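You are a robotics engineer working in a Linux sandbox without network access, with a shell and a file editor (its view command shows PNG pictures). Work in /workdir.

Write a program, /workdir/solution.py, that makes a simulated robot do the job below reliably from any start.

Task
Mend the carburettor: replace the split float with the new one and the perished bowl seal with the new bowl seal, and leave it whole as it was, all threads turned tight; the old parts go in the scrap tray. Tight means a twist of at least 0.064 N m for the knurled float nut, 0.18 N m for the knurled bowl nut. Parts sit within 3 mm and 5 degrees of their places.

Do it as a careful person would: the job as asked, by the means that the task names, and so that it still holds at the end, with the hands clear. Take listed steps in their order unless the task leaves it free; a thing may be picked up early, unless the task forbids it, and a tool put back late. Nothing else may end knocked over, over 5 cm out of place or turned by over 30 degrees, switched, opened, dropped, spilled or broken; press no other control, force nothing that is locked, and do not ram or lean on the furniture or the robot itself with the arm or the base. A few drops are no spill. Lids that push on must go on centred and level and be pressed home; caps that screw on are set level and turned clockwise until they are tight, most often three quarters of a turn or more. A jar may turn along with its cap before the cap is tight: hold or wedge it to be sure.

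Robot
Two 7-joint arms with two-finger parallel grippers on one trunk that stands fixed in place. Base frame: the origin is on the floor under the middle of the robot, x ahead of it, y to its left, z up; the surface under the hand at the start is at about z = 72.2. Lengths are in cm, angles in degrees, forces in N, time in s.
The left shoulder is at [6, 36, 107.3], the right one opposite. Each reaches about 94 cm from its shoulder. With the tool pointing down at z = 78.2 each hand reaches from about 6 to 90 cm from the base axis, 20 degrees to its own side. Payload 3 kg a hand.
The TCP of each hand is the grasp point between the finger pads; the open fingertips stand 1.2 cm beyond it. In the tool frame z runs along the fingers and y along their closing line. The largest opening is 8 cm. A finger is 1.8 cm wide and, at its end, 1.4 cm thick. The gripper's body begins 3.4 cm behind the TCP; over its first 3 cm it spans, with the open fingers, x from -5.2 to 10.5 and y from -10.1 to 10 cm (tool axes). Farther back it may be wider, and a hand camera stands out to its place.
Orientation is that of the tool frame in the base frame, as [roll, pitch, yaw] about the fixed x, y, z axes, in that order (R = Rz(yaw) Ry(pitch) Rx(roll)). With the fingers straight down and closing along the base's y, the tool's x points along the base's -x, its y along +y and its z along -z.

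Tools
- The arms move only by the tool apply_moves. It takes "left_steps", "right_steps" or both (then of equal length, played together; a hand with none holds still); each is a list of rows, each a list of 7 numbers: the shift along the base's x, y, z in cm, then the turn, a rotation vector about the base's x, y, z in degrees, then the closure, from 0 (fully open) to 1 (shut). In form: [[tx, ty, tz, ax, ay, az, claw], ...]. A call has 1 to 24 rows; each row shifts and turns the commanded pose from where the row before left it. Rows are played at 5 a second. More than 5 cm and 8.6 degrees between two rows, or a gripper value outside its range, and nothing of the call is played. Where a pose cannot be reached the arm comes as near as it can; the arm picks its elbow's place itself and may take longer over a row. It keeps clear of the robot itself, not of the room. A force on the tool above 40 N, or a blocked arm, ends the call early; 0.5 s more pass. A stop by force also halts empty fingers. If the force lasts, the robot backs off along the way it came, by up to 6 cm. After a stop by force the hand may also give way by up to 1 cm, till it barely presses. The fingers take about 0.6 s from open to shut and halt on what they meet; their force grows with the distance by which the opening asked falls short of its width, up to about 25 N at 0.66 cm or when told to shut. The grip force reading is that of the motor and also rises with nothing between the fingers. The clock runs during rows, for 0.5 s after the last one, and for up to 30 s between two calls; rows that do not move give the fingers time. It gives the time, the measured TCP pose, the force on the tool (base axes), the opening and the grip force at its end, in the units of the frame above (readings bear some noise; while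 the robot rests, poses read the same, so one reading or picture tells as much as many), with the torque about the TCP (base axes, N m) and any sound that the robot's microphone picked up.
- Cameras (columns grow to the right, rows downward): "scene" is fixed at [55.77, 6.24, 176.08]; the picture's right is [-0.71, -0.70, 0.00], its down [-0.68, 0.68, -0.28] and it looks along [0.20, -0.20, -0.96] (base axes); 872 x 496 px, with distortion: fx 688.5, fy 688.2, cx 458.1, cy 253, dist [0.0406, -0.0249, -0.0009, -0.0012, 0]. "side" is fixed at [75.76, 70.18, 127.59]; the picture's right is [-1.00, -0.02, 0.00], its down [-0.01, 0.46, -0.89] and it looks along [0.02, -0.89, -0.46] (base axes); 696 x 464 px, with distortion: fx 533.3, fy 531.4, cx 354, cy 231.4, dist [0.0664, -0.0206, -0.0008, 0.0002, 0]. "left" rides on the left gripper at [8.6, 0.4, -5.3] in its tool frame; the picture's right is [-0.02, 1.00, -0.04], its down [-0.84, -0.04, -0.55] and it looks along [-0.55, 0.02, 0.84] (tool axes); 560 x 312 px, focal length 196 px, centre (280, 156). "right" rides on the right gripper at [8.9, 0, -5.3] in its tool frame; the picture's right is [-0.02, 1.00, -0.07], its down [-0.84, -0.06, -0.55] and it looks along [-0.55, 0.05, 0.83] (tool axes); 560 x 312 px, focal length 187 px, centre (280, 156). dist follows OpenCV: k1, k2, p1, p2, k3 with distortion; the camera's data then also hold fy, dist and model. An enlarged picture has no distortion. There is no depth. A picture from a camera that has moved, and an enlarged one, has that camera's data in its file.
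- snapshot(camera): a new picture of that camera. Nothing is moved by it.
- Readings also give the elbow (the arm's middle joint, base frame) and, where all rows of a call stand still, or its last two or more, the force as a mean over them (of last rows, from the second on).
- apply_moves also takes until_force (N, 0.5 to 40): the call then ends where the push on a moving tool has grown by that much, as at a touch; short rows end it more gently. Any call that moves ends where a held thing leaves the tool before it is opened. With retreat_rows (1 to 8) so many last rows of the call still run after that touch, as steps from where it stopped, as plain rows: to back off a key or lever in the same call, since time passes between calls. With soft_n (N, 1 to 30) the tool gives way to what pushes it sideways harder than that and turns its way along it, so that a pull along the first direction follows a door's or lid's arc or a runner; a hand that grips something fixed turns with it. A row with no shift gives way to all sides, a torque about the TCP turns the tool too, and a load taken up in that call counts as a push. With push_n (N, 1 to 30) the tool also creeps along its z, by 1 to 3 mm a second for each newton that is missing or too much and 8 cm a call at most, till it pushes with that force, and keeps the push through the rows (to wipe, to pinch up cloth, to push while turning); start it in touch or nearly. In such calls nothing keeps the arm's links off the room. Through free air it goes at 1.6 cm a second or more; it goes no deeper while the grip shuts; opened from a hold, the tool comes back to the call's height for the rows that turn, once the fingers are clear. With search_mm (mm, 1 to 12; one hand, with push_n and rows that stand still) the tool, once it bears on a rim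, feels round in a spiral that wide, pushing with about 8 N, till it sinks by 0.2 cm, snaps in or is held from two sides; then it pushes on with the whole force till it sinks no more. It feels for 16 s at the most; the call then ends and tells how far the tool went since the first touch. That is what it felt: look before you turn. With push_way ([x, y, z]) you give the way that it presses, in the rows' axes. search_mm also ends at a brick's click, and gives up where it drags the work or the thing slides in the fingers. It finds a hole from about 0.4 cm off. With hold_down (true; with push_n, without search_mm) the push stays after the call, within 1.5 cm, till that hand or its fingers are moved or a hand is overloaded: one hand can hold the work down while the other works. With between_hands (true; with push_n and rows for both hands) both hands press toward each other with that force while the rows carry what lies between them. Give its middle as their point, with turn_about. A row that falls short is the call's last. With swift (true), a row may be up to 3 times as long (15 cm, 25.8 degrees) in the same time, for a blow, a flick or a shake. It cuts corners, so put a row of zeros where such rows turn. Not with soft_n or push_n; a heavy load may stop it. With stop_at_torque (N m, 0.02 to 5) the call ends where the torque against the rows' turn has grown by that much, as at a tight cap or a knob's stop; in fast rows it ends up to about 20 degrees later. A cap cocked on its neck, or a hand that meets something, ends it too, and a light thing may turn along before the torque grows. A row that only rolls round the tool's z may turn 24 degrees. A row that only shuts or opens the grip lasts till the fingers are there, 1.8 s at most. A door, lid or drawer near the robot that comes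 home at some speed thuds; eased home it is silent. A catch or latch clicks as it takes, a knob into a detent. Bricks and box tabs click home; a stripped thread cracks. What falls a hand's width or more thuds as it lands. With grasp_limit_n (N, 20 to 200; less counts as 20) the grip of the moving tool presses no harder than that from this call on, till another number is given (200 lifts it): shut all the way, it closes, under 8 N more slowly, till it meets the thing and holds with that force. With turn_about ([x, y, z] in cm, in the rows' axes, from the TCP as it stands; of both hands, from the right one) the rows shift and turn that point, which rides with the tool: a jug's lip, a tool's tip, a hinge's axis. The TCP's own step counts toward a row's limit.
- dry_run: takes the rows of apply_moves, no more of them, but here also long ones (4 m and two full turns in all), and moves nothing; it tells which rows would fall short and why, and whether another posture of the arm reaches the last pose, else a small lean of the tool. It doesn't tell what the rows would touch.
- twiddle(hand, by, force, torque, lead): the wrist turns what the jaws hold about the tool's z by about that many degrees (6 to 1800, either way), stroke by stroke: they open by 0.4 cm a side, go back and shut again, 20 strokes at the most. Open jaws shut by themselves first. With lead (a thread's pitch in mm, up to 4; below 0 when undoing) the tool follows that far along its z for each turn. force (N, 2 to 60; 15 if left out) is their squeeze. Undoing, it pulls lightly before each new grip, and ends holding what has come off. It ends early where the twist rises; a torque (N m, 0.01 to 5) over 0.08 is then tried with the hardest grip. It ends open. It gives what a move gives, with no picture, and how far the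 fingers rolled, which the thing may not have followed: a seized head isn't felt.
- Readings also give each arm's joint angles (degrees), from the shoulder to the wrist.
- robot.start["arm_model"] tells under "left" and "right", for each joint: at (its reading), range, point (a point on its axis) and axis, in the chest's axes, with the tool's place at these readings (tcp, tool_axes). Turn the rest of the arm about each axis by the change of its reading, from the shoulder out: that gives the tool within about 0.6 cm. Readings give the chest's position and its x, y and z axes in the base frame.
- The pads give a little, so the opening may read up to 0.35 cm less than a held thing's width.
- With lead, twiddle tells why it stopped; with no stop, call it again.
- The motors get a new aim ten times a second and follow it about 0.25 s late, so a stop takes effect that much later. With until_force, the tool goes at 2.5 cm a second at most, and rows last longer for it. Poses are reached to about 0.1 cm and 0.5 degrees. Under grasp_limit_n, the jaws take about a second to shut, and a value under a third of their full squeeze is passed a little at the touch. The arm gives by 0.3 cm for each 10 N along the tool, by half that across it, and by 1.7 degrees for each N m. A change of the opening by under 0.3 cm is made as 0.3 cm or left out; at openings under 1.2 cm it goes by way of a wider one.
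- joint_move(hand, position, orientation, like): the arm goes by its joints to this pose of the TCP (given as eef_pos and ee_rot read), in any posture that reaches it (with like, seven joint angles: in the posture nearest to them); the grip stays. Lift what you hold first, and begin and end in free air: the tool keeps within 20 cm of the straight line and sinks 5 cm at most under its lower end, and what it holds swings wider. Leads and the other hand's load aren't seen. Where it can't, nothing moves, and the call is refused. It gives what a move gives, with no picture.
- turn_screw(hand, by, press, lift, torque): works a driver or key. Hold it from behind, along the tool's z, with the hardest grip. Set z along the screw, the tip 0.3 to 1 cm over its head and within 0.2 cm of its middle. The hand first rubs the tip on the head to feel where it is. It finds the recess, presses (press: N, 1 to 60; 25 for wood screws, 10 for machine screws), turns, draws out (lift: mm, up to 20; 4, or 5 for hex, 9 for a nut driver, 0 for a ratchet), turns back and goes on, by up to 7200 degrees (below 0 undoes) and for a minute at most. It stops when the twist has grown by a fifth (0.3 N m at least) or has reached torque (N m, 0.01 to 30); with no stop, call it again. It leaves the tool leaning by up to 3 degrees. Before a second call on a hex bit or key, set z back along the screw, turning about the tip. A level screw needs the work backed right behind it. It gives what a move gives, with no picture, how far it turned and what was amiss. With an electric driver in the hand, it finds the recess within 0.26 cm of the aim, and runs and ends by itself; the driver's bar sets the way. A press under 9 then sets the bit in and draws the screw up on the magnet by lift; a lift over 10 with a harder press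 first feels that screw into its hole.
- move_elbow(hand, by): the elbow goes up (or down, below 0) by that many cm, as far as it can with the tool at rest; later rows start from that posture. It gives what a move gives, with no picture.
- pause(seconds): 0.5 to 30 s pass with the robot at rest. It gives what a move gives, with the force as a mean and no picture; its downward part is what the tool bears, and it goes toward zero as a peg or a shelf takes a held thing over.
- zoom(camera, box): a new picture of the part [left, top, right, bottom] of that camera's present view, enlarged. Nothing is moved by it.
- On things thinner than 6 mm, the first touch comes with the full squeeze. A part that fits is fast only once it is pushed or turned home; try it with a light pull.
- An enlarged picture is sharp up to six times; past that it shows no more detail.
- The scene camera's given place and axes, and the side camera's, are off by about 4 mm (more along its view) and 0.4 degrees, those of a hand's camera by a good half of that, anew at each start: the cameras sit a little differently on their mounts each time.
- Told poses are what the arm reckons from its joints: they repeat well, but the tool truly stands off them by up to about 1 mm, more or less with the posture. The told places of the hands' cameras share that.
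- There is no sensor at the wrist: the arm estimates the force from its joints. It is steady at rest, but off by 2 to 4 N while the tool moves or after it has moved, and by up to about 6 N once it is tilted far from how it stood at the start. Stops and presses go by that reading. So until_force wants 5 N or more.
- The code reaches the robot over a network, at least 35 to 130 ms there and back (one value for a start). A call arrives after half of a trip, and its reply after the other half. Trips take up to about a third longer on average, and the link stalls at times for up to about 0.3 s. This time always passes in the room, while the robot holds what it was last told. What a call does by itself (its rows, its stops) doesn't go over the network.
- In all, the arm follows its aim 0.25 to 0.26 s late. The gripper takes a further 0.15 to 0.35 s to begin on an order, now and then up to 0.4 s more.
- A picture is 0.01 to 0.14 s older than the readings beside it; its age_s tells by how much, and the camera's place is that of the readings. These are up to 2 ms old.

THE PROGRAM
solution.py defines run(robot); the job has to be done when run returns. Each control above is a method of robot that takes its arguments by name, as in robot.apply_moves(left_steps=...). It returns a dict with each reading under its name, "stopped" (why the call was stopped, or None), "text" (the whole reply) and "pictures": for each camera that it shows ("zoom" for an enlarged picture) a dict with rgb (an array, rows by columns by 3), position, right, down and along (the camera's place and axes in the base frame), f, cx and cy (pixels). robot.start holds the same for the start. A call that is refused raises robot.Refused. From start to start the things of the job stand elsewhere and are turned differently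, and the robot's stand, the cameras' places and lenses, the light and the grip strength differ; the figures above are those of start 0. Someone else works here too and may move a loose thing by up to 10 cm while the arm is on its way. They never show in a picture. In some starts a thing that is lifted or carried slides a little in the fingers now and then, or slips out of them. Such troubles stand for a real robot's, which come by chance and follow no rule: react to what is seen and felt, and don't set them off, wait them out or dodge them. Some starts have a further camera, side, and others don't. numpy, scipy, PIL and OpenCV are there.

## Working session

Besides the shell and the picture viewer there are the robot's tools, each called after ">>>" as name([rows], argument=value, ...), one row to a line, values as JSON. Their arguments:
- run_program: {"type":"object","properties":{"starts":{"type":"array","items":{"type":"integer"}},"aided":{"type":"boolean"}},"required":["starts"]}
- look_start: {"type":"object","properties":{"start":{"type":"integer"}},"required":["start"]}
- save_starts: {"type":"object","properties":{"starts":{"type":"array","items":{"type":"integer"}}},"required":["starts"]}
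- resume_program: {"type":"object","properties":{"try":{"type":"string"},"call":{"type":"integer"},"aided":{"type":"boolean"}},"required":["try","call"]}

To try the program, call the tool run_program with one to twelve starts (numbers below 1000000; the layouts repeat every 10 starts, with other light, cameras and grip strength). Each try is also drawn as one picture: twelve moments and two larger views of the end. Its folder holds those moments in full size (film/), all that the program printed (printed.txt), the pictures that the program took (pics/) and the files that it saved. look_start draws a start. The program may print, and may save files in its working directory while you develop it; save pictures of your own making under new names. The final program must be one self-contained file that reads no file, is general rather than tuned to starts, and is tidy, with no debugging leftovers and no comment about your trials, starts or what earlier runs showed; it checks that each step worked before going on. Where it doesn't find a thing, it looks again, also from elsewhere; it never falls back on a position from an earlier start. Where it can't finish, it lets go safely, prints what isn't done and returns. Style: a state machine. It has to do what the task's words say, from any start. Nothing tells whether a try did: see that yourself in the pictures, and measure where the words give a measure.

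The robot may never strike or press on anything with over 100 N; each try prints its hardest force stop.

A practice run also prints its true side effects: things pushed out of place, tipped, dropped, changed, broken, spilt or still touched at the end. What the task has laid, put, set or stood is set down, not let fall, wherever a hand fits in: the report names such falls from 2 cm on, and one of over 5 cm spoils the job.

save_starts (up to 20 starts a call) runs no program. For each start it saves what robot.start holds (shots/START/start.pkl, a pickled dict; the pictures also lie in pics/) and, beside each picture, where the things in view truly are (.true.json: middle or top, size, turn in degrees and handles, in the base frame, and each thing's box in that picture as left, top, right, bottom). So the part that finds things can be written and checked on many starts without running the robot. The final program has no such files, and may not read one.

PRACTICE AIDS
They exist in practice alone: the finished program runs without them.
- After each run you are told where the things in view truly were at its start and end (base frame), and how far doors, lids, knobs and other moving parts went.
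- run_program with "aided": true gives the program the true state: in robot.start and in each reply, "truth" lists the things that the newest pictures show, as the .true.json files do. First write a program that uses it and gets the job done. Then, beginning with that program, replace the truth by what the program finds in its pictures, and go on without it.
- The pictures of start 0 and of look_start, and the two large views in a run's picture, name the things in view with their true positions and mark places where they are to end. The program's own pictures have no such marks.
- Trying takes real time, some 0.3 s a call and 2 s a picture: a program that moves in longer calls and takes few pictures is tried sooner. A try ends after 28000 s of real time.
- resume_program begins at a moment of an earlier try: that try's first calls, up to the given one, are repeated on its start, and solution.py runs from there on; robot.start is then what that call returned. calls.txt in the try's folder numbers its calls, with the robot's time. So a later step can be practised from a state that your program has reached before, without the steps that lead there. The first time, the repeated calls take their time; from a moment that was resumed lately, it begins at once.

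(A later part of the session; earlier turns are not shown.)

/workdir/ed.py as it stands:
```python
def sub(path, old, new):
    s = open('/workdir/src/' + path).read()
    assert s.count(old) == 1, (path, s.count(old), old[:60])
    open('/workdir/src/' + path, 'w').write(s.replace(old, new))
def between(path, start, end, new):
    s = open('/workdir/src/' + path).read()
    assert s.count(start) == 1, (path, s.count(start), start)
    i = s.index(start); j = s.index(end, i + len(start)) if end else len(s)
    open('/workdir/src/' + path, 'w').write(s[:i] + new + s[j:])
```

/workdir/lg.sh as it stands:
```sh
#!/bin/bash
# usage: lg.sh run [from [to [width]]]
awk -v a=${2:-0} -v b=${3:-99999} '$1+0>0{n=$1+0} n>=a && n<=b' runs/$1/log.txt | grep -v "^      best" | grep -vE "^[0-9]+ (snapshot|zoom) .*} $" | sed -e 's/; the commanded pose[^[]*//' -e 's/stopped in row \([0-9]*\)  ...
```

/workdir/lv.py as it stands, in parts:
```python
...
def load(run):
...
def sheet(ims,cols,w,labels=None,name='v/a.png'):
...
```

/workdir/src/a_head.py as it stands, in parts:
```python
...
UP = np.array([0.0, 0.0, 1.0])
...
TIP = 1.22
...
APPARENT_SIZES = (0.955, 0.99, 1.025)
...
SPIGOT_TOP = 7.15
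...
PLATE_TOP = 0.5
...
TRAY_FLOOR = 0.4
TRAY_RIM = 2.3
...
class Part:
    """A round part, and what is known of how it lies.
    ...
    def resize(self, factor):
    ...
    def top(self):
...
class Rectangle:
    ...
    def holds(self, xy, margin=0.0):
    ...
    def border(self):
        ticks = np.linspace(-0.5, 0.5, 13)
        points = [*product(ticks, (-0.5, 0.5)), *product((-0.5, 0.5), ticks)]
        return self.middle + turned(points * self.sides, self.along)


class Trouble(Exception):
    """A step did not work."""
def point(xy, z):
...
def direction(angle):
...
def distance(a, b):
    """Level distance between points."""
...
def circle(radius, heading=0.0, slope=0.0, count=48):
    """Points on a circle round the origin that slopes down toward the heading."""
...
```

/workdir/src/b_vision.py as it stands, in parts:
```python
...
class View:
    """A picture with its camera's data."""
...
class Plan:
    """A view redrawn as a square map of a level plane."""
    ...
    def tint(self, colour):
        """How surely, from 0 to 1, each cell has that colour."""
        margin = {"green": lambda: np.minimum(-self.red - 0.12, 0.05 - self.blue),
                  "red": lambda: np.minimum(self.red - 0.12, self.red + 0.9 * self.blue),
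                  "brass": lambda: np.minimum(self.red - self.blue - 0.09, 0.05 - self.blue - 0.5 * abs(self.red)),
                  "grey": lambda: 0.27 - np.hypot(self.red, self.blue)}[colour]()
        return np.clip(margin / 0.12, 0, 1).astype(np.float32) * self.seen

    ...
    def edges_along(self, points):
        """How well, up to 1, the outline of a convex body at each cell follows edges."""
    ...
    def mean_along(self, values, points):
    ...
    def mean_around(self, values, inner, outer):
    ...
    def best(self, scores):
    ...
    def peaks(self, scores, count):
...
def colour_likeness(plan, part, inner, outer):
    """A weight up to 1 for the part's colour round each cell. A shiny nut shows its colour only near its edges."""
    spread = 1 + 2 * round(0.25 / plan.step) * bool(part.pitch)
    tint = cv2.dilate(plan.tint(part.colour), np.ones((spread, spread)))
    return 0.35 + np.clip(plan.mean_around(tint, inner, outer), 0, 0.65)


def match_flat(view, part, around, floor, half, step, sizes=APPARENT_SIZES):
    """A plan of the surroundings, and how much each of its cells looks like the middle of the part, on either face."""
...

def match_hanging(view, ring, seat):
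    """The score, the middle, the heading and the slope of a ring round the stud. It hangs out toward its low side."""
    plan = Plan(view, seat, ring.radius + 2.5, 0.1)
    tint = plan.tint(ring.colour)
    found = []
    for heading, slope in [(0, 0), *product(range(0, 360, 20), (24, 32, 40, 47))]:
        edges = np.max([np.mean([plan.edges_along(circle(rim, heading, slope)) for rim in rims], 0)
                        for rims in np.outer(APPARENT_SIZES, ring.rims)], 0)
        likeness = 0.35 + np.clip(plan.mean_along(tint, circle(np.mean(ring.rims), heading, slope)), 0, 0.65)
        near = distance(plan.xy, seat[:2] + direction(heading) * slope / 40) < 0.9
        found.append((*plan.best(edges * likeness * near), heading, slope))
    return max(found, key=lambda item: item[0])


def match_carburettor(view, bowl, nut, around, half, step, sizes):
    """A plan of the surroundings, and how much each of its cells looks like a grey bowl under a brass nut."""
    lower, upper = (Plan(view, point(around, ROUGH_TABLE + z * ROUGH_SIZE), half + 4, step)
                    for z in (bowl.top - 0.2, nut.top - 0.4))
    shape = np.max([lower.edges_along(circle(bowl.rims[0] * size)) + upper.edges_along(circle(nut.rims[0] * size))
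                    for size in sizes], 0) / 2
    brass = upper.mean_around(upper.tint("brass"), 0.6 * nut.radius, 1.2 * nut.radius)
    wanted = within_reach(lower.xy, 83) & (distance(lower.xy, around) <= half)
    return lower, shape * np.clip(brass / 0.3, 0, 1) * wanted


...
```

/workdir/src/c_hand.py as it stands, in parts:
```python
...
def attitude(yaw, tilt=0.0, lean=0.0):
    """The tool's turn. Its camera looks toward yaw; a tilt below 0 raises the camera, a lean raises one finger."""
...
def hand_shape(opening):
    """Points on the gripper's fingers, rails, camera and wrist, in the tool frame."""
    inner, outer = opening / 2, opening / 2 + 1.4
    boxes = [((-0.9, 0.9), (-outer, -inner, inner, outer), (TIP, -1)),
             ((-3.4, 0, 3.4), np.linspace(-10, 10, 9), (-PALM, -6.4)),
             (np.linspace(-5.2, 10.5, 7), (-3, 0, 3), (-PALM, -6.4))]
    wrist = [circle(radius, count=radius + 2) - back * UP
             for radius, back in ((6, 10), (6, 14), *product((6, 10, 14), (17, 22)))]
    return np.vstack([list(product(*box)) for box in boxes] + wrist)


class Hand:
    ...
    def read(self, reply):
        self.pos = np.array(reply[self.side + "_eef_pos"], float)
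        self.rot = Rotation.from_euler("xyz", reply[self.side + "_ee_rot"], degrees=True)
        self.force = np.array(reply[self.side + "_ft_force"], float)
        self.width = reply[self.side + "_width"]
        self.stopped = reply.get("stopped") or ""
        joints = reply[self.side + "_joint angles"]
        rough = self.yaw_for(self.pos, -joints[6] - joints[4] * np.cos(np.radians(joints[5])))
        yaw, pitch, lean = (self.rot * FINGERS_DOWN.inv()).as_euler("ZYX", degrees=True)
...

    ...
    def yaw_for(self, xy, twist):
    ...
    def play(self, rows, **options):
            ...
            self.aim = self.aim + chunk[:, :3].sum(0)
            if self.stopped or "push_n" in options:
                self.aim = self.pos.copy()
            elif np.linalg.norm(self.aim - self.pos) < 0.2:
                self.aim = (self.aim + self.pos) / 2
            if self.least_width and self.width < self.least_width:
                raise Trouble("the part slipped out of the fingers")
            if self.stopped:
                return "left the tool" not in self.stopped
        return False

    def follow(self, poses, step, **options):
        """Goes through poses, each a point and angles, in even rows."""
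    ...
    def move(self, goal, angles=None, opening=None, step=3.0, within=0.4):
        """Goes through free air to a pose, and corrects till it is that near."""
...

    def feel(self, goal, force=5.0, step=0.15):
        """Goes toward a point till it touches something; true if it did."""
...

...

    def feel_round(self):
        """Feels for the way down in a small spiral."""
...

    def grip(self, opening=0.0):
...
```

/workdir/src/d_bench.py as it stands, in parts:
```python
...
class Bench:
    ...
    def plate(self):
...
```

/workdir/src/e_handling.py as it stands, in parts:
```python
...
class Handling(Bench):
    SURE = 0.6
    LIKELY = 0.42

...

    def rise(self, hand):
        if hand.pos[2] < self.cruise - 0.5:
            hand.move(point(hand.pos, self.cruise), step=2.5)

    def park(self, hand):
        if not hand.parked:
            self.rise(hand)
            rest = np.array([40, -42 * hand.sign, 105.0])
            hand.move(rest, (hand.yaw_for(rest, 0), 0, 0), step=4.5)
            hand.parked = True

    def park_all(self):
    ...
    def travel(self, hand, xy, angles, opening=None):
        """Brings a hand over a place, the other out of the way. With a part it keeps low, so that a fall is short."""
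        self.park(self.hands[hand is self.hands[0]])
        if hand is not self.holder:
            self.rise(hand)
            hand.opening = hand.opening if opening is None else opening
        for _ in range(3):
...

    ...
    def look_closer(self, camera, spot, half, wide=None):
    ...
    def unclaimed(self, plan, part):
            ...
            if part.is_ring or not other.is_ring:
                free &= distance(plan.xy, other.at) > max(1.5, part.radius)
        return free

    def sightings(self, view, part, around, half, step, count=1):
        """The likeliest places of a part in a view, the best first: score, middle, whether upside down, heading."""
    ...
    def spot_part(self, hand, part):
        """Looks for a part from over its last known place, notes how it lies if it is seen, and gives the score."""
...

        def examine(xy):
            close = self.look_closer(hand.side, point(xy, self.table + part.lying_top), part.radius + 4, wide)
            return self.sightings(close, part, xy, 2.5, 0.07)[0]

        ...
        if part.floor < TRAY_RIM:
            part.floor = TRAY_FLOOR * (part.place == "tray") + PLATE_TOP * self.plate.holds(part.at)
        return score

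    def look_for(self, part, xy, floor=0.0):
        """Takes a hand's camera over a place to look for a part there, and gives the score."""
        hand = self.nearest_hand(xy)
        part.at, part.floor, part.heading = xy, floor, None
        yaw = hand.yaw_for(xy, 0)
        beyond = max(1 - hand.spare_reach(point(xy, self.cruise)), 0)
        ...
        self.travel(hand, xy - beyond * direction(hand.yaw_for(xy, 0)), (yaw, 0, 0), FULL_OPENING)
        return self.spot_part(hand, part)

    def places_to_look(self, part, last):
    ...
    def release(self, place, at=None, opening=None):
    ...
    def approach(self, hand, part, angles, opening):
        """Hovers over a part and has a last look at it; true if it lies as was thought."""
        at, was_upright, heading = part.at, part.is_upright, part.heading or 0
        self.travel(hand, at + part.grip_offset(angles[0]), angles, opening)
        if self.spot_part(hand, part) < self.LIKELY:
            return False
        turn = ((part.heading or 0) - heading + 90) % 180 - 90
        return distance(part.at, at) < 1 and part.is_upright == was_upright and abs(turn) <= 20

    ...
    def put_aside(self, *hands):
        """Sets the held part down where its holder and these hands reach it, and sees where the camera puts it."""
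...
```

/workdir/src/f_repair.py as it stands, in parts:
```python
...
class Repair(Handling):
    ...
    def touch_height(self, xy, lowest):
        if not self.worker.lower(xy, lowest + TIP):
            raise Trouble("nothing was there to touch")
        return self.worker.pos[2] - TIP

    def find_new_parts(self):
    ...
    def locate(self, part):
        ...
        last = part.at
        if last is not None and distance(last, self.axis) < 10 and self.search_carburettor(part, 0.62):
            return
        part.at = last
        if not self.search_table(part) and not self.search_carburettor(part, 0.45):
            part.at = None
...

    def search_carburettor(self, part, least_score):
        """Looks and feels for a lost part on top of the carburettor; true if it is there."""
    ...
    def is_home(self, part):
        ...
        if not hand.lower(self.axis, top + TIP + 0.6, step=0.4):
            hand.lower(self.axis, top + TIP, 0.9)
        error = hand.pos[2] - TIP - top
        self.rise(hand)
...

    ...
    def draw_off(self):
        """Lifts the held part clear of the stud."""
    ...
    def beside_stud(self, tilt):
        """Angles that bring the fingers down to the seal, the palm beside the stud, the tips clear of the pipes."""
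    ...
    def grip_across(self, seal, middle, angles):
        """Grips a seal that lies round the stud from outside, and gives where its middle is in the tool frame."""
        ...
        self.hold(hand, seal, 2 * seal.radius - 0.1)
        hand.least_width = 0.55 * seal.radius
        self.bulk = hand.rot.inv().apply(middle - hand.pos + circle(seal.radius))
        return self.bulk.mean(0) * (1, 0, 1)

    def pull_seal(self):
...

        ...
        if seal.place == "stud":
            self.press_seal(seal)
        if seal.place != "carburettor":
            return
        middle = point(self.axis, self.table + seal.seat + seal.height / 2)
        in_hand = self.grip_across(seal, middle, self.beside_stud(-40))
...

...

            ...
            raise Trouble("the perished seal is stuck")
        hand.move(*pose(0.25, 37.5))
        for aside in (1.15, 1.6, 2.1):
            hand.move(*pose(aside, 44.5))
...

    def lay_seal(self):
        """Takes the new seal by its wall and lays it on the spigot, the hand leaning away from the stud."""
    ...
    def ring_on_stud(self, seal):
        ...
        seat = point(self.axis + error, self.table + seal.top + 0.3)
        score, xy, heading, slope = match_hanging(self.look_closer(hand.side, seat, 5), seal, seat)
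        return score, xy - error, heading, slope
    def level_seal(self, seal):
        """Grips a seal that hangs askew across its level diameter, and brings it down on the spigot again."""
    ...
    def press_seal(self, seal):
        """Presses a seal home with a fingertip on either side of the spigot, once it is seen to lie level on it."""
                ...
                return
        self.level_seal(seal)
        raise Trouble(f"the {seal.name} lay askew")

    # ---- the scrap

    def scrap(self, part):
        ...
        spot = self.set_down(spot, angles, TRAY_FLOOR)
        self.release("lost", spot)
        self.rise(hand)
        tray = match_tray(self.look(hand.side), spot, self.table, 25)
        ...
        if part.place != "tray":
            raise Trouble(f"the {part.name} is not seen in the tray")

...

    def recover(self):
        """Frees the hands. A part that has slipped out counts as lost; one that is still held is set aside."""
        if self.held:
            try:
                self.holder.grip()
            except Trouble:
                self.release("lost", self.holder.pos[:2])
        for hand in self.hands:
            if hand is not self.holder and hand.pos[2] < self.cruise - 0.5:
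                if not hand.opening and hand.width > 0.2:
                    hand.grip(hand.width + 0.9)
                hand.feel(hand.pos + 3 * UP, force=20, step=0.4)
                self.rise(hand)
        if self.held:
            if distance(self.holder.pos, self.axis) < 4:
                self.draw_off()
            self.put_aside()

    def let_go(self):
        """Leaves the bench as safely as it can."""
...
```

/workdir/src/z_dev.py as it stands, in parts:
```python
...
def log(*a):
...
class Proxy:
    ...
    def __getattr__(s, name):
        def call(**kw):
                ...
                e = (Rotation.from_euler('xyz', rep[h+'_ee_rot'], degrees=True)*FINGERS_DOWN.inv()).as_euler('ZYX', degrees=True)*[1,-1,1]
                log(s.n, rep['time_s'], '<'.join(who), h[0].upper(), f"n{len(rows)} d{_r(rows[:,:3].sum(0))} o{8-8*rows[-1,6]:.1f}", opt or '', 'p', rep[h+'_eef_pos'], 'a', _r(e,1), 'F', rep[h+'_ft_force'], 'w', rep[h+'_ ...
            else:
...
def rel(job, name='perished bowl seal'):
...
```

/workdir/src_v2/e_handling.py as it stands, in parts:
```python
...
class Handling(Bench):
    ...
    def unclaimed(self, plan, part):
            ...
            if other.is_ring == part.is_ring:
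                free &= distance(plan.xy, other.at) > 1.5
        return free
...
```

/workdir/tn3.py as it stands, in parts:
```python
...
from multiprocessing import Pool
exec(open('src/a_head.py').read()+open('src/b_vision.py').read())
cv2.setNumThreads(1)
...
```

```bash
cd /workdir && ./lg.sh 042_start14 175 180 200; ./lg.sh 042_start14 180 280 150 | grep -E "SPOT|RING|TROUBLE"; echo; ./lg.sh 042_start2 165 176 200
```

```text
175 grip<hold<grip_across L n1 d[0,0,0] o0.0  p [72.48,20.84,79.58] a [-117.7,-39.9,0.1] F [0,-1.9,0.7] w 5.56  
176 feel<pull_seal L n15 d[-0.02,0,4.28] o0.0 uf30 p [72.49,20.91,83.9] a [-117.7,-39.9,0.2] F [0.1,-1.5,-0.9] w 5.56   [OS [72.4,20.7,83.8] t0 y-79]
177 move<pull_seal L n15 d[-0.08,0.11,-0.27] o0.0  p [72.34,20.97,83.63] a [-82.8,37.4,-0.1] F [0,-0.6,-0.7] w 5.54   [OS [72.4,20.9,83.8] t77 y-8]
178 move<pull_seal L n1 d[-0.08,0.88,-0.03] o0.0  p [72.28,21.87,83.58] a [-83.4,44.9,0.1] F [-2.1,-1,0.6] w 4.52 r1 the held thing left the tool[OS [72.3,21.6,83.1] t90 y7]
179 grip<pull_seal L n1 d[0,0,0] o0.0  p [72.28,21.95,83.62] a [-83.3,45,0.1] F [-2,2.2,1.2] w 0.52   [OS [72.6,19.7,79.9] t29 y-31]
!!!!! TROUBLE take off the perished seal the part slipped out of the fingers
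180 grip<recover<<module> L n1 d[0,0,0] o0.0  p [72.28,21.95,83.62] a [-83.2,45,0.1] F [-1.8,2.2,1.2] w 0.52   [OS [72.5,19.9,79.9] t28 y-30]
  RING 0.61 [72.54,19.97] (280,32)
  SPOT OS 0.14 lost [72.28,21.95] floor 0.0  None
  SPOT OS 0.31 lost [56.78,60.15] floor 0.0  None
  SPOT OS 0.17 lost [69.02,24.39] floor 0.0  None
  SPOT OS 0.17 lost [70.05,16.2] floor 0.0  None
  SPOT OS 0.18 lost [63.64,18.77] floor 0.0  None
  SPOT OS 0.19 lost [71.19,11.73] floor 0.0  None
  SPOT OS 0.19 lost [67.68,28.27] floor 0.0  None
  SPOT OS 0.22 lost [80.39,16.41] floor 0.0  None
  SPOT OS 0.17 lost [77.99,27.73] floor 0.0  None
  RING 0.61 [72.54,19.97] (280,32)
  RING 0.6 [72.54,19.97] (280,32)
  RING 0.61 [72.54,19.97] (280,32)
!!!!! TROUBLE take off the perished seal the OS lay askew
  RING 0.64 [72.44,20.87] (0,0)
!!!!! TROUBLE take off the perished seal the part slipped out of the fingers

165 feel<lower<grip_across L n24 d[-0.01,0.03,-7.02] o6.3 uf5.0 p [74.09,9.67,79.19] a [-126.2,-40.2,-0.2] F [-3.7,1.1,0] w 6.36  
166 grip<hold<grip_across L n1 d[0,0,0] o0.0  p [74.08,9.68,79.2] a [-126.2,-40.2,-0.3] F [-4,0.6,-0.1] w 5.43  
  INJECT OS row 1 ['play','follow','feel','pull_seal','step']
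169 feel<pull_seal L n15 d[0,0.01,4.25] o0.0 uf30 p [74.04,9.64,80.57] a [-126.2,-40.2,-0.4] F [-3.3,1.6,-1.8] w 5.37   [OS [73.9,9.5,79.4] t0 y-87]
170 move<pull_seal L n15 d[-0.14,0.17,-0.28] o0.0  p [73.46,8.46,80.64] a [-113.6,-14,0.4] F [-3.1,1.3,2.1] w 4.41 r7 the force on the tool passed its limit at 40 N (the readings are from after the st
!!!!! TROUBLE take off the perished seal the left hand was stopped: r7 the force on the tool passed its limit at 40 N (the readings are from after the stop)
171 grip<recover<<module> L n1 d[0,0,0] o0.0  p [73.47,8.47,80.64] a [-113.6,-13.7,0.3] F [-7.3,1.3,3.9] w 4.41  
172 feel<draw_off<recover L n14 d[0,0.01,6.2] o0.0 uf30 p [73.47,8.47,80.67] a [-113.7,-13.5,-0.1] F [-0.4,-1.1,0.2] w 4.41 r5 TOUCH
173 grip<recover<<module> L n1 d[0,0,0] o0.0  p [73.47,8.47,80.66] a [-113.7,-13.6,0] F [-6.6,1.5,-2.3] w 4.41  
174 feel<draw_off<recover L n14 d[0,0,6.18] o0.0 uf30 p [73.47,8.47,80.68] a [-113.8,-13.5,-0.1] F [1.8,-2,-1.8] w 4.41 r5 TOUCH
175 grip<recover<<module> L n1 d[0,0,0] o0.0  p [73.47,8.47,80.67] a [-113.8,-13.6,0] F [-3,-1.4,-0.3] w 4.41  
176 feel<draw_off<recover L n14 d[0,0,6.17] o0.0 uf30 p [73.49,8.46,80.7] a [-113.8,-13.6,-0.3] F [-1.3,-0.4,-3.3] w 4.41 r4 TOUCH
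```

```bash
cd /workdir && python3 - <<'E'
import pickle,numpy as np
for n in (0,):
    s=pickle.load(open(f'shots/{n}/start.pkl','rb'))
    m=s['arm_model']
    for side in ('left','right'):
        print(side,{k:(v if k!='joints' else '') for k,v in m[side].items()} if isinstance(m[side],dict) else '')
        for j in m[side]['joints']: print('  ',j)
for n in range(0,20,2):
    s=pickle.load(open(f'shots/{n}/start.pkl','rb')); print(s['left_joint angles'],s['right_joint angles'],s['left_eef_pos'],s['right_eef_pos'])
E
sed -n '263p' runs/042_start17/calls.txt | cut -c1-300; ls runs/042_start17
```

```text
left {'at': [13.35, 1.82, 6.89, 115.34, -0.23, 62.86, 20.3], 'range': [[-164.0, 164.0], [-99.0, 99.0], [-164.0, 164.0], [6.0, 174.0], [-164.0, 164.0], [-33.0, 179.0], [-209.0, 119.0]], 'point': [[6.0, 36.0, 0.0], [6.0, 36.0, 0.0], [6.98, 35.77, 31.58], [14.71, 32.91, 31.32], [50.29, 19.76, 21.14], [50.29, 19.76, 21.14], [58.54, 16.7, 10.44]], 'axis': [[0.0, 0.0, -1.0], [0.2309, 0.973, 0.0], [-0.031, 0.0073, -0.9995], [0.3459, 0.9383, -0.0038], [-0.8343, 0.3094, 0.4562], [0.3475, 0.9377, -0.0003], [0.0002, 0.0002, 1.0]], 'slides': [False, False, False, False, False, False, False], 'tcp': [58.54, 16.7, 0.44], 'tool_axes': [[-1.0, 0.0007, 0.0002], [0.0007, 1.0, -0.0002], [-0.0002, -0.0002, -1.0]]}
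263 498.1 s apply_moves
calls.txt
film
film.png
log.txt
pics
printed.txt
snaps.pkl
solution.py
views.pklTraceback (most recent call last):
  File "<stdin>", line 7, in <module>
KeyError: 'joints'
```

```bash
cd /workdir && python3 - <<'E'
import pickle,numpy as np
s=pickle.load(open(f'shots/0/start.pkl','rb')); print(s['arm_model']['right'])
for n in range(0,20,4):
    s=pickle.load(open(f'shots/{n}/start.pkl','rb')); print(s['left_joint angles'],s['right_joint angles'],s['left_eef_pos'],s['right_eef_pos'])
E
sed -i "s/'w', rep\[h+'_width'\], 'g', rep\[h+'_gripper_force'\], ex/'w', rep[h+'_width'], 'g', rep[h+'_gripper_force'], 'q', [round(x) for x in rep[h+'_joint angles']], ex/" src/z_dev.py
sed -i "s|-e 's/ g \[0-9.\]\* / /'|-e 's/ g [0-9.]* / /' -e \"s/ \${Q:-q} \\\\[[^]]*\\\\]//\"|" lg.sh; cat lg.sh | tail -1 | cut -c330-; python3 build.py --resume 042_start17 "lay on the new seal" --stop "fit the new float"; grep -n "INJECT" runs/042_start17/log.txt; grep "=====" runs/042_start17/log.txt | sed -n '12,15p' | cut -c1-60; grep -E "^245 " runs/042_start17/log.txt runs/042_start17/calls.txt | cut -c1-90; df -h /workdir | tail -1; du -sh runs
```

```text
{'at': [1.28, -23.1, 4.86, 141.23, 2.15, 61.83, 4.75], 'range': [[-164.0, 164.0], [-99.0, 99.0], [-164.0, 164.0], [6.0, 174.0], [-164.0, 164.0], [-33.0, 179.0], [-209.0, 119.0]], 'point': [[6.0, -36.0, 0.0], [6.0, -36.0, 0.0], [-6.39, -36.28, 29.07], [1.15, -35.41, 32.29], [38.73, -31.99, 21.42], [38.73, -31.99, 21.42], [47.5, -31.26, 10.71]], 'axis': [[0.0, 0.0, 1.0], [-0.0223, 0.9998, 0.0], [-0.3922, -0.0087, 0.9198], [-0.1002, 0.9944, -0.0333], [0.8784, 0.0727, -0.4724], [-0.0826, 0.9966, -0.0002], [-0.0003, -0.0002, -1.0]], 'slides': [False, False, False, False, False, False, False], 'tcp': [47.5, -31.26, 0.71], 'tool_axes':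 [[-1.0, 0.0003, 0.0003], [0.0003, 1.0, -0.0002], [-0.0003, -0.0002, -1.0]]}
[13.4, 1.8, 6.9, 115.3, -0.2, 62.9, 20.3] [1.3, -23.1, 4.9, 141.2, 2.1, 61.8, 4.8] [58.54, 16.69, 107.75] [47.49, -31.28, 108.01]
[-11.6, -16.8, -3.3, 131.9, -1.0, 64.9, -14.3] [18.5, 17.5, 5.0, 100.7, -1.7, 61.9, 24.1] [50.25, 48.07, 110.42] [64.78, -11.03, 103.44]
[10.5, -19.1, 7.7, 133.3, 2.8, 65.8, 16.7] [17.8, -10.2, 5.3, 124.5, 1.1, 65.7, 22.6] [48.29, 21.47, 110.86] [51.62, -16.18, 110.87]
[5.0, -0.4, 0.1, 117.5, 0.0, 62.8, 5.1] [27.3, -8.1, 5.9, 127.0, 1.0, 61.1, 32.8] [60.57, 31.11, 108.06] [47.79, -8.39, 107.69]
[4.3, -5.6, 2.3, 123.4, 0.2, 62.1, 6.5] [12.2, -11.4, 6.8, 136.3, 1.6, 55.1, 17.9] [57.38, 29.99, 108.17] [50.26, -20.56, 103.99]
 -e 's/new bowl seal/NS/g' -e 's/knurled //g' -e 's/^\([0-9]*\) [0-9.]* /\1 /' -e 's/ g [0-9.]* / /' -e "s/ ${Q:-q} \[[^]]*\]//" -e 's/\.0\([],]\)/\1/g' -e 's/ err \[.*//' | cut -c1-${4:-230}
resume at call 245 lay on the new seal
174:   INJECT float nut row 3 ['play', 'follow', 'travel', 'set_down', 'put_aside']
===== scrap the perished seal call 213 axis [72.63, -8.49] t
===== take off the perished seal call 224 axis [72.63, -8.49
===== scrap the perished seal call 229 axis [72.63, -8.49] t
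===== lay on the new seal call 245 axis [72.63, -8.49] table
runs/042_start17/log.txt:245 zoom look_closer<examine<spot_part {'camera': 'left', 'box': 
runs/042_start17/calls.txt:245 458.6 s zoom
/dev/vda        252G  5.8G   76G   8% /
3.8G	runs
```

```bash
cd /workdir && cat > x5.py <<'E'

def before(job):
    r = job.robot
    for h in job.hands:
        h.grip(h.opening)
    h = job.worker
    job.travel(h, job.axis, (h.yaw_for(job.axis, 0), 0, 0))
    for by in (10,):
        try: h.read(r.move_elbow(hand=h.side, by=by))
        except Exception as e: log('EXC', e)
    try:
        h.read(r.joint_move(hand=h.side, position=(h.pos+10*UP).tolist(), orientation=h.rot.as_euler('xyz', degrees=True).tolist(), like=[20, 40, 0, 80, 0, 60, 0])); h.aim = h.pos.copy()
    except Exception as e: log('EXC', e)
    job.park(h)
    job.travel(h, job.axis, (h.yaw_for(job.axis, 0), 0, 0))
    raise SystemExit
E
python3 build.py --resume 042_start17 "lay on the new seal" --extra x5.py; grep -c . runs/042_start17/calls.txt; sed -n '148,156p' runs/042_start17/calls.txt; ./lg.sh 042_start17 149 154 60
```

```text
resume at call 245 lay on the new seal
284
148 274.7 s apply_moves
149 276.7 s apply_moves
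150 278.5 s apply_moves
151 279.8 s apply_moves
152 281.2 s apply_moves
153 282.4 s apply_moves
154 283.2 s apply_moves
155 284.4 s apply_moves
156 289.3 s apply_moves
149 feel<is_on_thread<unscrew R n7 d[-0.02,-0,0.69] o0.0 uf6
150 feel<draw_off<remove R n6 d[0.02,-0.01,2.41] o0.0 uf30 p
  INJECT float nut row 3 ['play','follow','travel','set_down
153 travel<set_down<put_aside R n14 d[5.1,-39.31,-11.69] o0.
!!!!! TROUBLE take off the float nut the part slipped out of
154 grip<recover<<module> R n1 d[0,0,0] o0.0  p [74.99,-27.0
```

>>> resume_program(try="042_start17", call=245, aided=true)

```text
start 17: the program ran to its end; ended at 480 s after 10 calls; force stops 0; side effects: carb keeper was dropped, not set down; picture: runs/043_start17/film.png
truly, at the start (base frame, cm): new bowl seal middle [73.5, -24.8, 73.2], turned -85.0 degrees; new float middle [65.0, -23.9, 73.8], turned -87.0 degrees; float bowl middle [72.6, -8.5, 82.5], turned -99.0 degrees; knurled bowl nut middle [72.6, -8.5, 86.1], turned 164.0 degrees; perished bowl seal middle [72.6, -8.5, 80.1], turned -99.0 degrees; carb scrap top [87.3, 18.7, 73.3], turned -83.0 degrees; scrap tray middle [87.3, 18.7, 74.0], turned -83.0 degrees; leaflet middle [96.6, -19.2, 85.2], turned -113.0 degrees
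truly, at the end (base frame, cm): new bowl seal middle [73.5, -24.8, 73.2], turned -85.0 degrees; new float middle [65.0, -23.9, 73.8], turned -87.0 degrees; float bowl middle [61.7, -47.3, 75.1], turned -134.0 degrees; fibre washer middle [75.2, -39.3, 73.2], turned -124.0 degrees; knurled float nut middle [73.0, -18.4, 74.0], turned 50.0 degrees; knurled bowl nut middle [67.3, -34.2, 73.8], turned 62.0 degrees; split float middle [85.6, 15.3, 74.2], turned -40.0 degrees; perished bowl seal middle [85.9, 22.4, 73.5], turned 161.0 degrees; carb scrap top [87.2, 18.7, 73.3], turned -83.0 degrees; leaflet middle [96.6, -19.2, 85.2], turned -113.0 degrees; scrap tray middle [87.2, 18.7, 74.0], turned -83.0 degrees
real 457
```

```bash
cd /workdir && Q=F ./lg.sh $(ls runs | tail -1) 0 9999 330
```

```text
247 grip<before L n1 d[0,0,0] o1.4  p [85.97,19.79,91.49] a [-173.1,-13.9,0.2] w 1.42 q [34,60,-37,62,33,54,-174]   [NS [73.5,-24.8,73.2] t0 y-85] [new float [65,-23.9,73.8] t0 y-87] [float bowl [61.7,-47.3,75.1] t0 y-134] [bowl nut [67.3,-34.2,73.8] t0 y62] [split float [85.6,15.3,74.2] t0 y-40] [OS [85.9,22.4,73.5] t0 y161] [c
248 grip<before R n1 d[0,0,0] o7.2  p [39.9,-41.93,104.9] a [-10,-0.3,0] w 7.24 q [24,-42,-32,155,-23,64,20]  
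249 move<park<travel L n24 d[-44.12,21.34,12.96] o1.4  p [41.81,41.07,104.43] a [2.6,-0.3,-0.1] w 1.42 q [108,58,-124,150,46,78,-44]  
250 move<park<travel L n1 d[-1.84,0.89,0.54] o1.4  p [39.94,42.02,105.04] a [10,0.1,-0.3] w 1.42 q [108,61,-127,152,46,80,-39]  
251 travel<before R n16 d[32.71,33.47,-13.44] o7.2  p [72.61,-8.46,91.41] a [22.5,-0.5,-0.1] w 7.24 q [41,43,-24,82,19,60,-10]  
252 before<<module><_run_code R n1 d[0,0,0] o8.0 {'by': 10} p [72.59,-8.45,91.44] a [22.5,-0.2,-0.1] w 7.24 q [35,41,-16,83,12,58,-6] right hand out of reach,approached as far as the arm can: row 1 
253 before<<module><_run_code R n1 d[0,0,0] o8.0 {'position': [72.59,-8.45,101.44],'orientation': [-179.90000000000003,-0.2000000000000003,-157.5],'like': [20,40,0,80,0,60,0]} p [72.61,-8.49,101.47] a [22.4,-0,-0.2] w 7.24 q [23,34,-1,78,0,68,0]  
254 move<park<before R n11 d[-32.61,-33.51,3.53] o7.2  p [40,-41.98,104.91] a [-9.8,-0,0.1] w 7.24 q [4,-36,-14,156,-9,60,7]  
255 travel<before R n16 d[32.63,33.5,-13.47] o7.2  p [72.63,-8.5,91.54] a [22.4,-0.2,-0.1] w 7.24 q [24,40,-2,83,2,57,-1]  
```

```bash
cd /workdir && grep "SPOT fibre" runs/042_start14/log.txt; ./lg.sh 042_start3 226 250 190 | grep -E "SPOT|^226|^227"; echo; ./lg.sh 042_start15 208 352 200 | grep -E "RING|feel<press_seal|release<level" | sed -e 's/ d\[[^]]*\]//' -e 's/ F \[[^]]*\]//'; grep "=====" runs/042_start15/log.txt | sed -n 10p;  for s in 0 19 14; do n=$(grep "passed its limit" runs/042_start$s/log.txt | head -1 | cut -d' ' -f1); ./lg.sh 042_start$s $((n-1)) $n 180; done; cat > t1.py <<'E'
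from lv import *
ims=[];lab=[]
for r,p,a in (('042_start14','fibre washer',0),('042_start3','perished bowl seal',226),('041_start11','perished bowl seal',245)):
    L=[d for d in load(r) if d['part']==p and d['n']>a]
    for d in L[:2]: ims.append(d['pic']['rgb']); lab.append(f"{r}:{d['n']}")
sheet(ims,2,480,lab)
E
python3 t1.py
```

```text
   SPOT fibre washer 0.4 lost [59.6, 45.83] floor 0.0  None err [0.05, -0.01]
226 travel<set_down<scrap L n20 d[21.69,51.78,0.58] o0.0  p [80.04,37,77.09] a [174.8,-0.1,0.2] F [-0.3,-1.1,-0.3] w 0.0  
227 grip<recover<<module> L n1 d[0,0,0] o0.0  p [80.04,37,77.09] a [174.8,-0.1,0.2] F [-0.2,-1.1,-0.5] w 0.0  
  SPOT OS 0.32 lost [80.04,37] floor 0.0  None
  SPOT OS 0.2 lost [75.88,30.27] floor 0.0  None
  SPOT OS 0.24 lost [74.2,13.35] floor 0.0  None

  RING 0.6 [73.23,-6.78] (120,40)
  RING 0.6 [73.33,-6.68] (120,32)
  RING 0.6 [73.23,-6.78] (120,40)
  RING 0.6 [73.23,-6.78] (120,40)
286 grip<release<level_seal R n1 o6.3  p [73.96,-7.51,80] a [121.8,-43.9,-0.1] w 6.3   [OS [74,-7.4,79.3] t0 y-126]
  RING 0.69 [73.83,-7.58] (100,24)
  RING 0.67 [73.83,-7.48] (0,0)
302 grip<release<level_seal R n1 o6.3  p [74.17,-7.76,79.79] a [121.9,-44,-0.1] w 6.35  
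  RING 0.69 [73.83,-7.68] (260,24)
  RING 0.7 [73.83,-7.68] (260,24)
318 grip<release<level_seal R n1 o6.3  p [74.13,-7.64,79.88] a [122.1,-44,0.1] w 6.4   [OS [74,-7.4,79.3] t0 y-106]
  RING 0.67 [73.83,-7.48] (100,24)
  RING 0.65 [73.83,-7.48] (100,24)
335 grip<release<level_seal R n1 o6.3  p [74.2,-7.79,79.67] a [122.1,-44.4,0.1] w 6.33   [OS [74,-7.5,79.3] t0 y-88]
  RING 0.67 [73.83,-7.68] (260,24)
  RING 0.69 [73.83,-7.68] (260,24)
351 grip<release<level_seal R n1 o6.3  p [74.18,-7.79,80.13] a [121.9,-43.8,0.1] w 6.35   [OS [73.9,-7.4,79.6] t8 y-65]
===== scrap the split float call 170 axis [73.96, -7.5] table 72.52 size 1.057 front 172.0 real 368
512 move<straddle<search_carburettor R n1 d[0,0.01,-2.09] o3.2  p [71.19,-14.67,87.07] a [18,0,0.3] F [-1.8,-0.3,0.8] w 3.1  
513 feel<lower<straddle R n13 d[-0.01,0,-3.76] o3.2 uf5.0 p [71.23,-14.7,83.91] a [18,-0.1,0.1] F [-0.2,0.2,1.9] w 3.1 r13 the force on the tool passed its limit at 40 N (the readi
360 feel<recover L n24 d[-1.11,9.22,-2.37] o0.9 uf20 p [68.69,54.46,74.44] a [8.6,0.1,-0.1] F [0.7,-0.8,0.4] w 0.99   [float bowl [69,59.1,73.1] t0 y19]
361 feel<recover L n24 d[-1.11,9.22,-2.37] o0.9 uf20 p [68.39,58.58,73.96] a [8.7,0.5,0.7] F [0.8,-0.2,0.5] w 0.99 r13 the force on the tool passed its limit at 42 N (the readings 
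293 feel<lower<pick L n17 d[-0.02,0.02,-4.19] o2.5 uf5.0 p [73.7,8.61,74.1] a [-131.7,-14,0.1] F [-1.4,-1.7,0.6] w 2.48 r16 TOUCH
294 grip<hold<pick L n1 d[0,0,0] o0.0  p [73.7,8.63,74.26] a [-131.6,-14.1,0.2] F [-0.2,-1.8,3.5] w 0.56 r1 the force on the tool passed its limit at 40 N (the readings are from af
```

View /workdir/v/a.png

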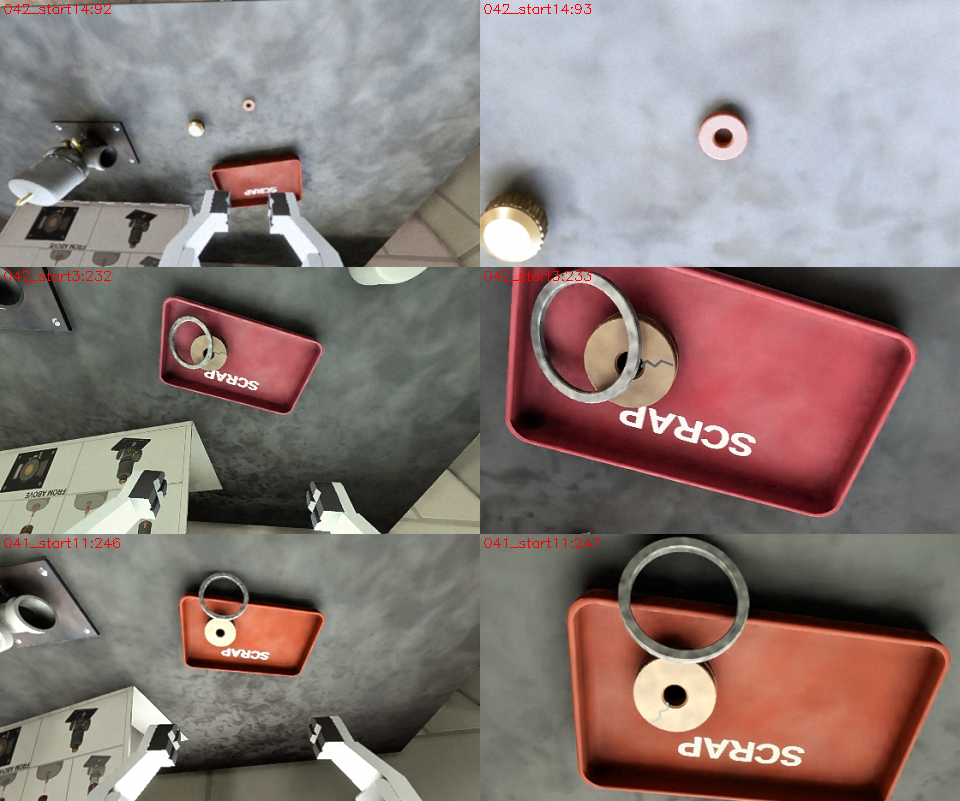

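```bash
cd /workdir && grep -h "RING" runs/042_start{1,3}/log.txt | head -4; python3 - <<'E'
from ed import *
# ---- hand
sub('c_hand.py','''        rough = self.yaw_for(self.pos, -joints[6]''','''        self.elbow_swing = abs(joints[2])
        rough = self.yaw_for(self.pos, -joints[6]''')
sub('c_hand.py','''            if self.stopped or "push_n" in options:
                self.aim = self.pos.copy()
            elif np.linalg.norm(self.aim - self.pos) < 0.2:
''','''            miss = np.linalg.norm(self.aim - self.pos)
            if self.stopped or "push_n" in options or miss > 1:
                self.aim = self.pos.copy()
            elif miss < 0.2:
''')
sub('c_hand.py','''            if self.stopped:
                return "left the tool" not in self.stopped
        return False
''','''            if self.stopped or miss > 1:
                break
        return bool(self.stopped) and "left the tool" not in self.stopped
''')
between('c_hand.py','''    def feel(self''','''    def feel_round''','''    def swing(self, heading, radius):
        """Goes by the joints to a high pose with the elbow on top. Rows that pass near the shoulder swing it out."""
        goal = self.shoulder + point(radius * direction(heading), -2)
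        shoulder, elbow = (np.interp(radius, (34, 64), angles) for angles in ((-36, 18), (156, 99)))
        self.read(self.robot.joint_move(hand=self.side, position=goal.tolist(),
                                        orientation=attitude(heading).as_euler("xyz", degrees=True).tolist(),
                                        like=[float(self.sign * heading), float(shoulder), 0, float(elbow), 0, 62, 0]))
        self.aim, self.parked = self.pos.copy(), False

    def feel(self, goal, force=5.0, step=0.15):
        """Goes toward a point till it touches something; true if it did."""
        for _ in range(3):
            if self.follow(np.r_[goal, self.angles], step, until_force=force):
                return True
            if np.linalg.norm(self.pos - goal) < (0.2 if self.stopped else 1):
                return False
        raise Trouble(f"the {self.side} hand does not reach {np.round(goal, 1)}")

    def lower(self, xy, z, beyond=0.0):
        """Feels its way down to z, and slowly so far beyond; true if it touched. A touch above z has to repeat."""
        if beyond and self.pos[2] > z + 1.2 and self.lower(xy, z + 0.6):
            return True
        last, step = np.inf, 0.15 if beyond else 0.25
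        while self.feel(point(xy, z - beyond), step=step):
            if beyond and self.pos[2] < z + 0.15 or last - self.pos[2] < 0.1:
                return True
            last, step = self.pos[2], 0.15
        return False

''')
sub('e_handling.py','''            self.rise(hand)
            rest = np.array([40, -42 * hand.sign, 105.0])
            hand.move(rest, (hand.yaw_for(rest, 0), 0, 0), step=4.5)
            hand.parked = True
''','''            self.rise(hand, 6)
            hand.swing(-10 * hand.sign, 35)
            hand.parked = True
''')
sub('e_handling.py','''    def rise(self, hand):
        if hand.pos[2] < self.cruise - 0.5:
            hand.move(point(hand.pos, self.cruise), step=2.5)
''','''    def rise(self, hand, extra=0.0):
        if hand.pos[2] < self.cruise + extra - 0.5:
            hand.move(point(hand.pos, self.cruise + extra), step=2.5)
''')
sub('e_handling.py','''        if hand is not self.holder:
            self.rise(hand)
            hand.opening''','''        if hand.parked or hand.elbow_swing > 55:
            self.rise(hand, 6)
            hand.swing(hand.yaw_for(xy, 0), 63)
        if hand is not self.holder:
            self.rise(hand)
            hand.opening''')
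import re
for f in ('e_handling.py','f_repair.py'):
    s=open('src/'+f).read(); s=re.sub(r'(\.lower\([^\n]*?), step=[0-9.]+\)',r'\1)',s); open('src/'+f,'w').write(s)
sub('f_repair.py','''        if not hand.lower(self.axis, top + TIP + 0.6):
            hand.lower(self.axis, top + TIP, 0.9)
''','''        hand.lower(self.axis, top + TIP, 0.9)
''')
sub('f_repair.py','''        if not self.worker.lower(xy, lowest + TIP):
            raise Trouble("nothing was there to touch")
        return self.worker.pos[2] - TIP
''','''        hand, last = self.worker, np.inf
        while hand.feel(point(xy, lowest + TIP)):
            if last - hand.pos[2] < 0.1:
                return hand.pos[2] - TIP
            last = hand.pos[2]
        raise Trouble("nothing was there to touch")
''')
# ---- vision
sub('b_vision.py','''    return 0.35 + np.clip(plan.mean_around(tint, inner, outer), 0, 0.65)''','''    return 0.5 + np.clip(0.8 * plan.mean_around(tint, inner, outer), 0, 0.5)''')
sub('b_vision.py','''np.minimum(self.red - 0.12, self.red + 0.9 * self.blue)''','''np.minimum(self.red - 0.09, self.red + 0.9 * self.blue)''')
between('b_vision.py','def match_hanging(','def match_carburettor','''def match_sloping(view, ring, around, half, drift=0.0):
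    """The score, the middle, the heading and the slope of a ring near a point. It drifts toward its low side."""
    plan = Plan(view, around, ring.radius + half + 1.5, 0.1)
    tint = plan.tint(ring.colour)
    found = []
    for heading, slope in [(0, 0), *product(range(0, 360, 20), (24, 32, 40, 47))]:
        edges = np.max([np.mean([plan.edges_along(circle(rim, heading, slope)) for rim in rims], 0)
                        for rims in np.outer(APPARENT_SIZES, ring.rims)], 0)
        likeness = 0.5 + np.clip(0.8 * plan.mean_along(tint, circle(np.mean(ring.rims), heading, slope)), 0, 0.5)
        near = distance(plan.xy, around[:2] + direction(heading) * slope * drift) < half
        found.append((*plan.best(edges * likeness * near * (1 if slope else 1.06)), heading, slope))
    return max(found, key=lambda item: item[0])


''')
sub('f_repair.py','match_hanging(self.look_closer(hand.side, seat, 5), seal, seat)','match_sloping(self.look_closer(hand.side, seat, 5), seal, seat, 0.8, 1 / 40)')
sub('c_hand.py','((-0.9, 0.9), (-outer','((-0.9, 0, 0.9), (-outer')
sub('a_head.py','np.linspace(-0.5, 0.5, 13)','np.linspace(-0.5, 0.5, 17)')
s=open('src/z_dev.py').read().replace('match_hanging','match_sloping'); open('src/z_dev.py','w').write(s)
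E
cat > t1.py <<'E'
from lv import *
import time
exec(open('src/a_head.py').read()+open('src/b_vision.py').read())
def get(r,n): return [d for d in load(r) if d['n']==n][0]
d=get('042_start14',93); p=Part("fibre washer", "red", 0.82, 0.4, 10.45, (0.82, 0.4)); p.resize(d['size']); v=View(d['pic'])
plan,s=match_flat(v,p,np.array([59.6,45.8]),d['table'],2.5,0.07); sc,xy=plan.best(s); m=(distance(plan.xy,xy)>0.5)&(distance(plan.xy,xy)<0.8); print(sc,v.cast,np.median(plan.red[m]),np.median(plan.blue[m]))
for r,n,c in (('042_start3',232,(76.5,30.5)),('042_start3',233,(76.5,30.5)),('041_start11',246,(79,20)),('041_start11',247,(79,20)),('042_start3',233,(79,37)),('042_start14',93,(60,45))):
    d=get(r,n); p=Part("x", "grey", 2.66, 0.38, 6.2, (2.66, 2.22)); p.resize(d['size']); v=View(d['pic']); t=time.time()
    plan,s=match_flat(v,p,np.array(c),d['table'],14 if d['kind']!='zoom' else 2.5,0.12)
    print(r,n,[(round(a,2),b.round(1).tolist()) for a,b in plan.peaks(s,2)],match_sloping(v,p,point(c,d['table']+1.8),2.5),round(time.time()-t,1))
E
python3 t1.py
```

```text
   RING 0.46 [74.73, -3.6] (60, 24)
   RING 0.79 [74.53, -3.5] (0, 0)
   RING 0.45 [72.31, 8.62] (60, 24)
   RING 0.45 [72.01, 8.62] (140, 24)
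0.6248823903981902 [-0.02985287  0.          0.05971909] 0.10862875 -0.038686514
042_start3 232 [(0.6, [77.5, 29.9]), (0.18, [87.7, 33.9])] (0.7068929076194763, array([77.1, 30.4]), 240, 24) 3.3
042_start3 233 [(0.48, [77.3, 29.9]), (0.0, [70.7, 24.7])] (0.7672537565231323, array([77.1, 30.4]), 240, 24) 2.9
041_start11 246 [(0.7, [78.9, 20.0]), (0.33, [83.4, 18.2])] (0.7446977496147156, array([78.5, 20.1]), 160, 47) 2.9
041_start11 247 [(0.56, [79.0, 19.9]), (0.0, [73.5, 14.5])] (0.7609963417053223, array([78.5, 20.1]), 160, 47) 2.6
042_start3 233 [(0.1, [76.6, 37.0]), (0.06, [80.7, 35.6])] (0.12279674410820007, array([81.1, 36.4]), 340, 47) 2.9
042_start14 93 [(0.14, [60.2, 44.5]), (0.0, [54.4, 39.4])] (0.2484545260667801, array([60.3, 45.2]), 80, 47) 2.7
```

```bash
cd /workdir && python3 - <<'E'
from ed import *
sub('e_handling.py','other.at) > max(1.5, part.radius)','other.at) > 1.5')
between('e_handling.py','''            return self.sightings(close, part, xy, 2.5, 0.07)[0]''','''    def look_for''','''            best = self.sightings(close, part, xy, 2.5, 0.07)[0]
            if part.is_ring and 0.3 < best[0] < 0.75:
                return *match_sloping(close, part, point(best[1], self.table + 1.5), 1.2)[:2], False, None
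            return best

        found = [examine(part.at + error)]
        if found[0][0] < self.SURE and part.floor < TRAY_RIM:
            found += [examine(xy) for _, xy, _, _ in self.sightings(wide, part, part.at, 14, 0.12, 2)[:3]]
        score, xy, upside_down, heading = max(found, key=lambda item: item[0])
        if score >= self.LIKELY:
            part.at, part.upside_down, part.heading = xy - error, upside_down, heading
            part.place = self.place_at(part)
            if part.floor < TRAY_RIM:
                part.floor = TRAY_FLOOR * (part.place == "tray") + PLATE_TOP * self.plate.holds(part.at)
        return score

    def place_at(self, part):
        return "tray" if self.tray.holds(part.at, 0.75 * part.radius) else "table"

''')
sub('e_handling.py','''        part.at, part.floor, part.heading = xy, floor, None
''','''        part.place, part.at, part.floor, part.heading = "lost", xy, floor, None
''')
sub('e_handling.py','''        if self.spot_part(hand, part) < self.LIKELY:
            return False
''','''        self.spot_part(hand, part)
''')
sub('e_handling.py','true if it lies as was thought."""','false if it is seen to lie otherwise than was thought."""')
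sub('e_handling.py','''    SURE = 0.6
    LIKELY = 0.42''','''    SURE = 0.62
    LIKELY = 0.45''')
sub('f_repair.py','''        self.release("lost", spot)
''','''        self.release("tray", spot)
''')
sub('f_repair.py','''        part.floor = TRAY_FLOOR
''','''        part.place, part.floor = self.place_at(part), TRAY_FLOOR
''')
sub('f_repair.py','is not seen in the tray','does not lie in the tray')
sub('f_repair.py','self.search_carburettor(part, 0.62)','self.search_carburettor(part, 0.56)')
sub('f_repair.py','self.search_carburettor(part, 0.45)','self.search_carburettor(part, self.LIKELY)')
sub('f_repair.py','''        hand.least_width = 0.55 * seal.radius
''','')
sub('f_repair.py','''            self.press_seal(seal)
        if seal.place != "carburettor":
            return
''','''            self.level_seal(seal)
        elif seal.place != "carburettor":
            return
''')
sub('f_repair.py','''        hand.move(*pose(0.25, 37.5))
''','''        hand.least_width = 0.55 * seal.radius
        hand.move(*pose(0.25, 37.5))
''')
between('f_repair.py','''    def recover(self):''','''    def let_go''','''    def recover(self):
        """Frees the hands. A part that is still held is set aside; one that has slipped out or sticks counts as lost."""
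        if self.held:
            try:
                self.holder.grip()
                if distance(self.holder.pos, self.axis) < 4:
                    self.draw_off()
            except Trouble:
                self.release("lost", self.holder.pos[:2])
        if self.held:
            self.put_aside()
        for hand in self.hands:
            if hand.pos[2] < self.cruise - 0.5:
                if not hand.opening and hand.width > 0.2:
                    hand.grip(hand.width + 0.9)
                hand.feel(hand.pos + 3 * UP, force=20, step=0.4)
                self.rise(hand)

''')
E
cat > x2.py <<'E'

# seal cycle harness
import random
VARS = [(0.25, 37.5, 1.15, 44.5, 0.6), (0.25, 37.5, 1.55, 44.5, 0.6), (0.25, 37.5, 1.15, 44.5, 0.25), (0.25, 37.5, 1.5, 50, 0.4)]
_st0 = states
def states(job):
    S = _st0(job)
    def pull(a0, t0, a1, t1, gap):
        self = job; hand, seal = job.worker, job.old_seal
        middle = point(self.axis, self.table + seal.seat + seal.height / 2)
        in_hand = self.grip_across(seal, middle, self.beside_stud(-40))
        yaw = hand.yaw_for(self.axis, 70)
        def pose(aside, tilt):
            spot = point(self.axis - aside * direction(yaw), self.table + SPIGOT_TOP * self.size + seal.radius + gap)
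            return spot - attitude(yaw, tilt).apply(in_hand), (yaw, tilt, 0)
        hand.feel(point(hand.pos, pose(0, -40)[0][2]), force=30, step=0.3)
        hand.least_width = 0.55 * seal.radius
        hand.move(*pose(a0, t0)); rel(job)
        for aside in (a1, a1 + 0.45, a1 + 0.9):
            hand.move(*pose(aside, t1)); rel(job)
            if hand.grip() < 1.3 * seal.radius: break
        rel(job)
    def cyc():
        job.new_seal.name = 'spare'; job.new_seal = job.old_seal
        for i in range(32):
            v = VARS[i % len(VARS)]
            try:
                pull(*v); log('RESULT', i % len(VARS), 'ok'); job.put_aside()
            except Trouble as e:
                log('RESULT', i % len(VARS), 'FAIL', e, [f.name for f in traceback.extract_tb(e.__traceback__)][1:3], job.robot.n); job.recover()
            for k in range(7):
                try:
                    job.lay_seal(); job.press_seal(job.old_seal); break
                except Trouble as e:
                    log('!!!!! TROUBLE', e, job.robot.n); job.recover()
            else: break
        raise SystemExit
    return S[:9] + [('cyc', cyc, 0)]
E
python3 build.py --extra x2.py
```

```text
(no output)
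```

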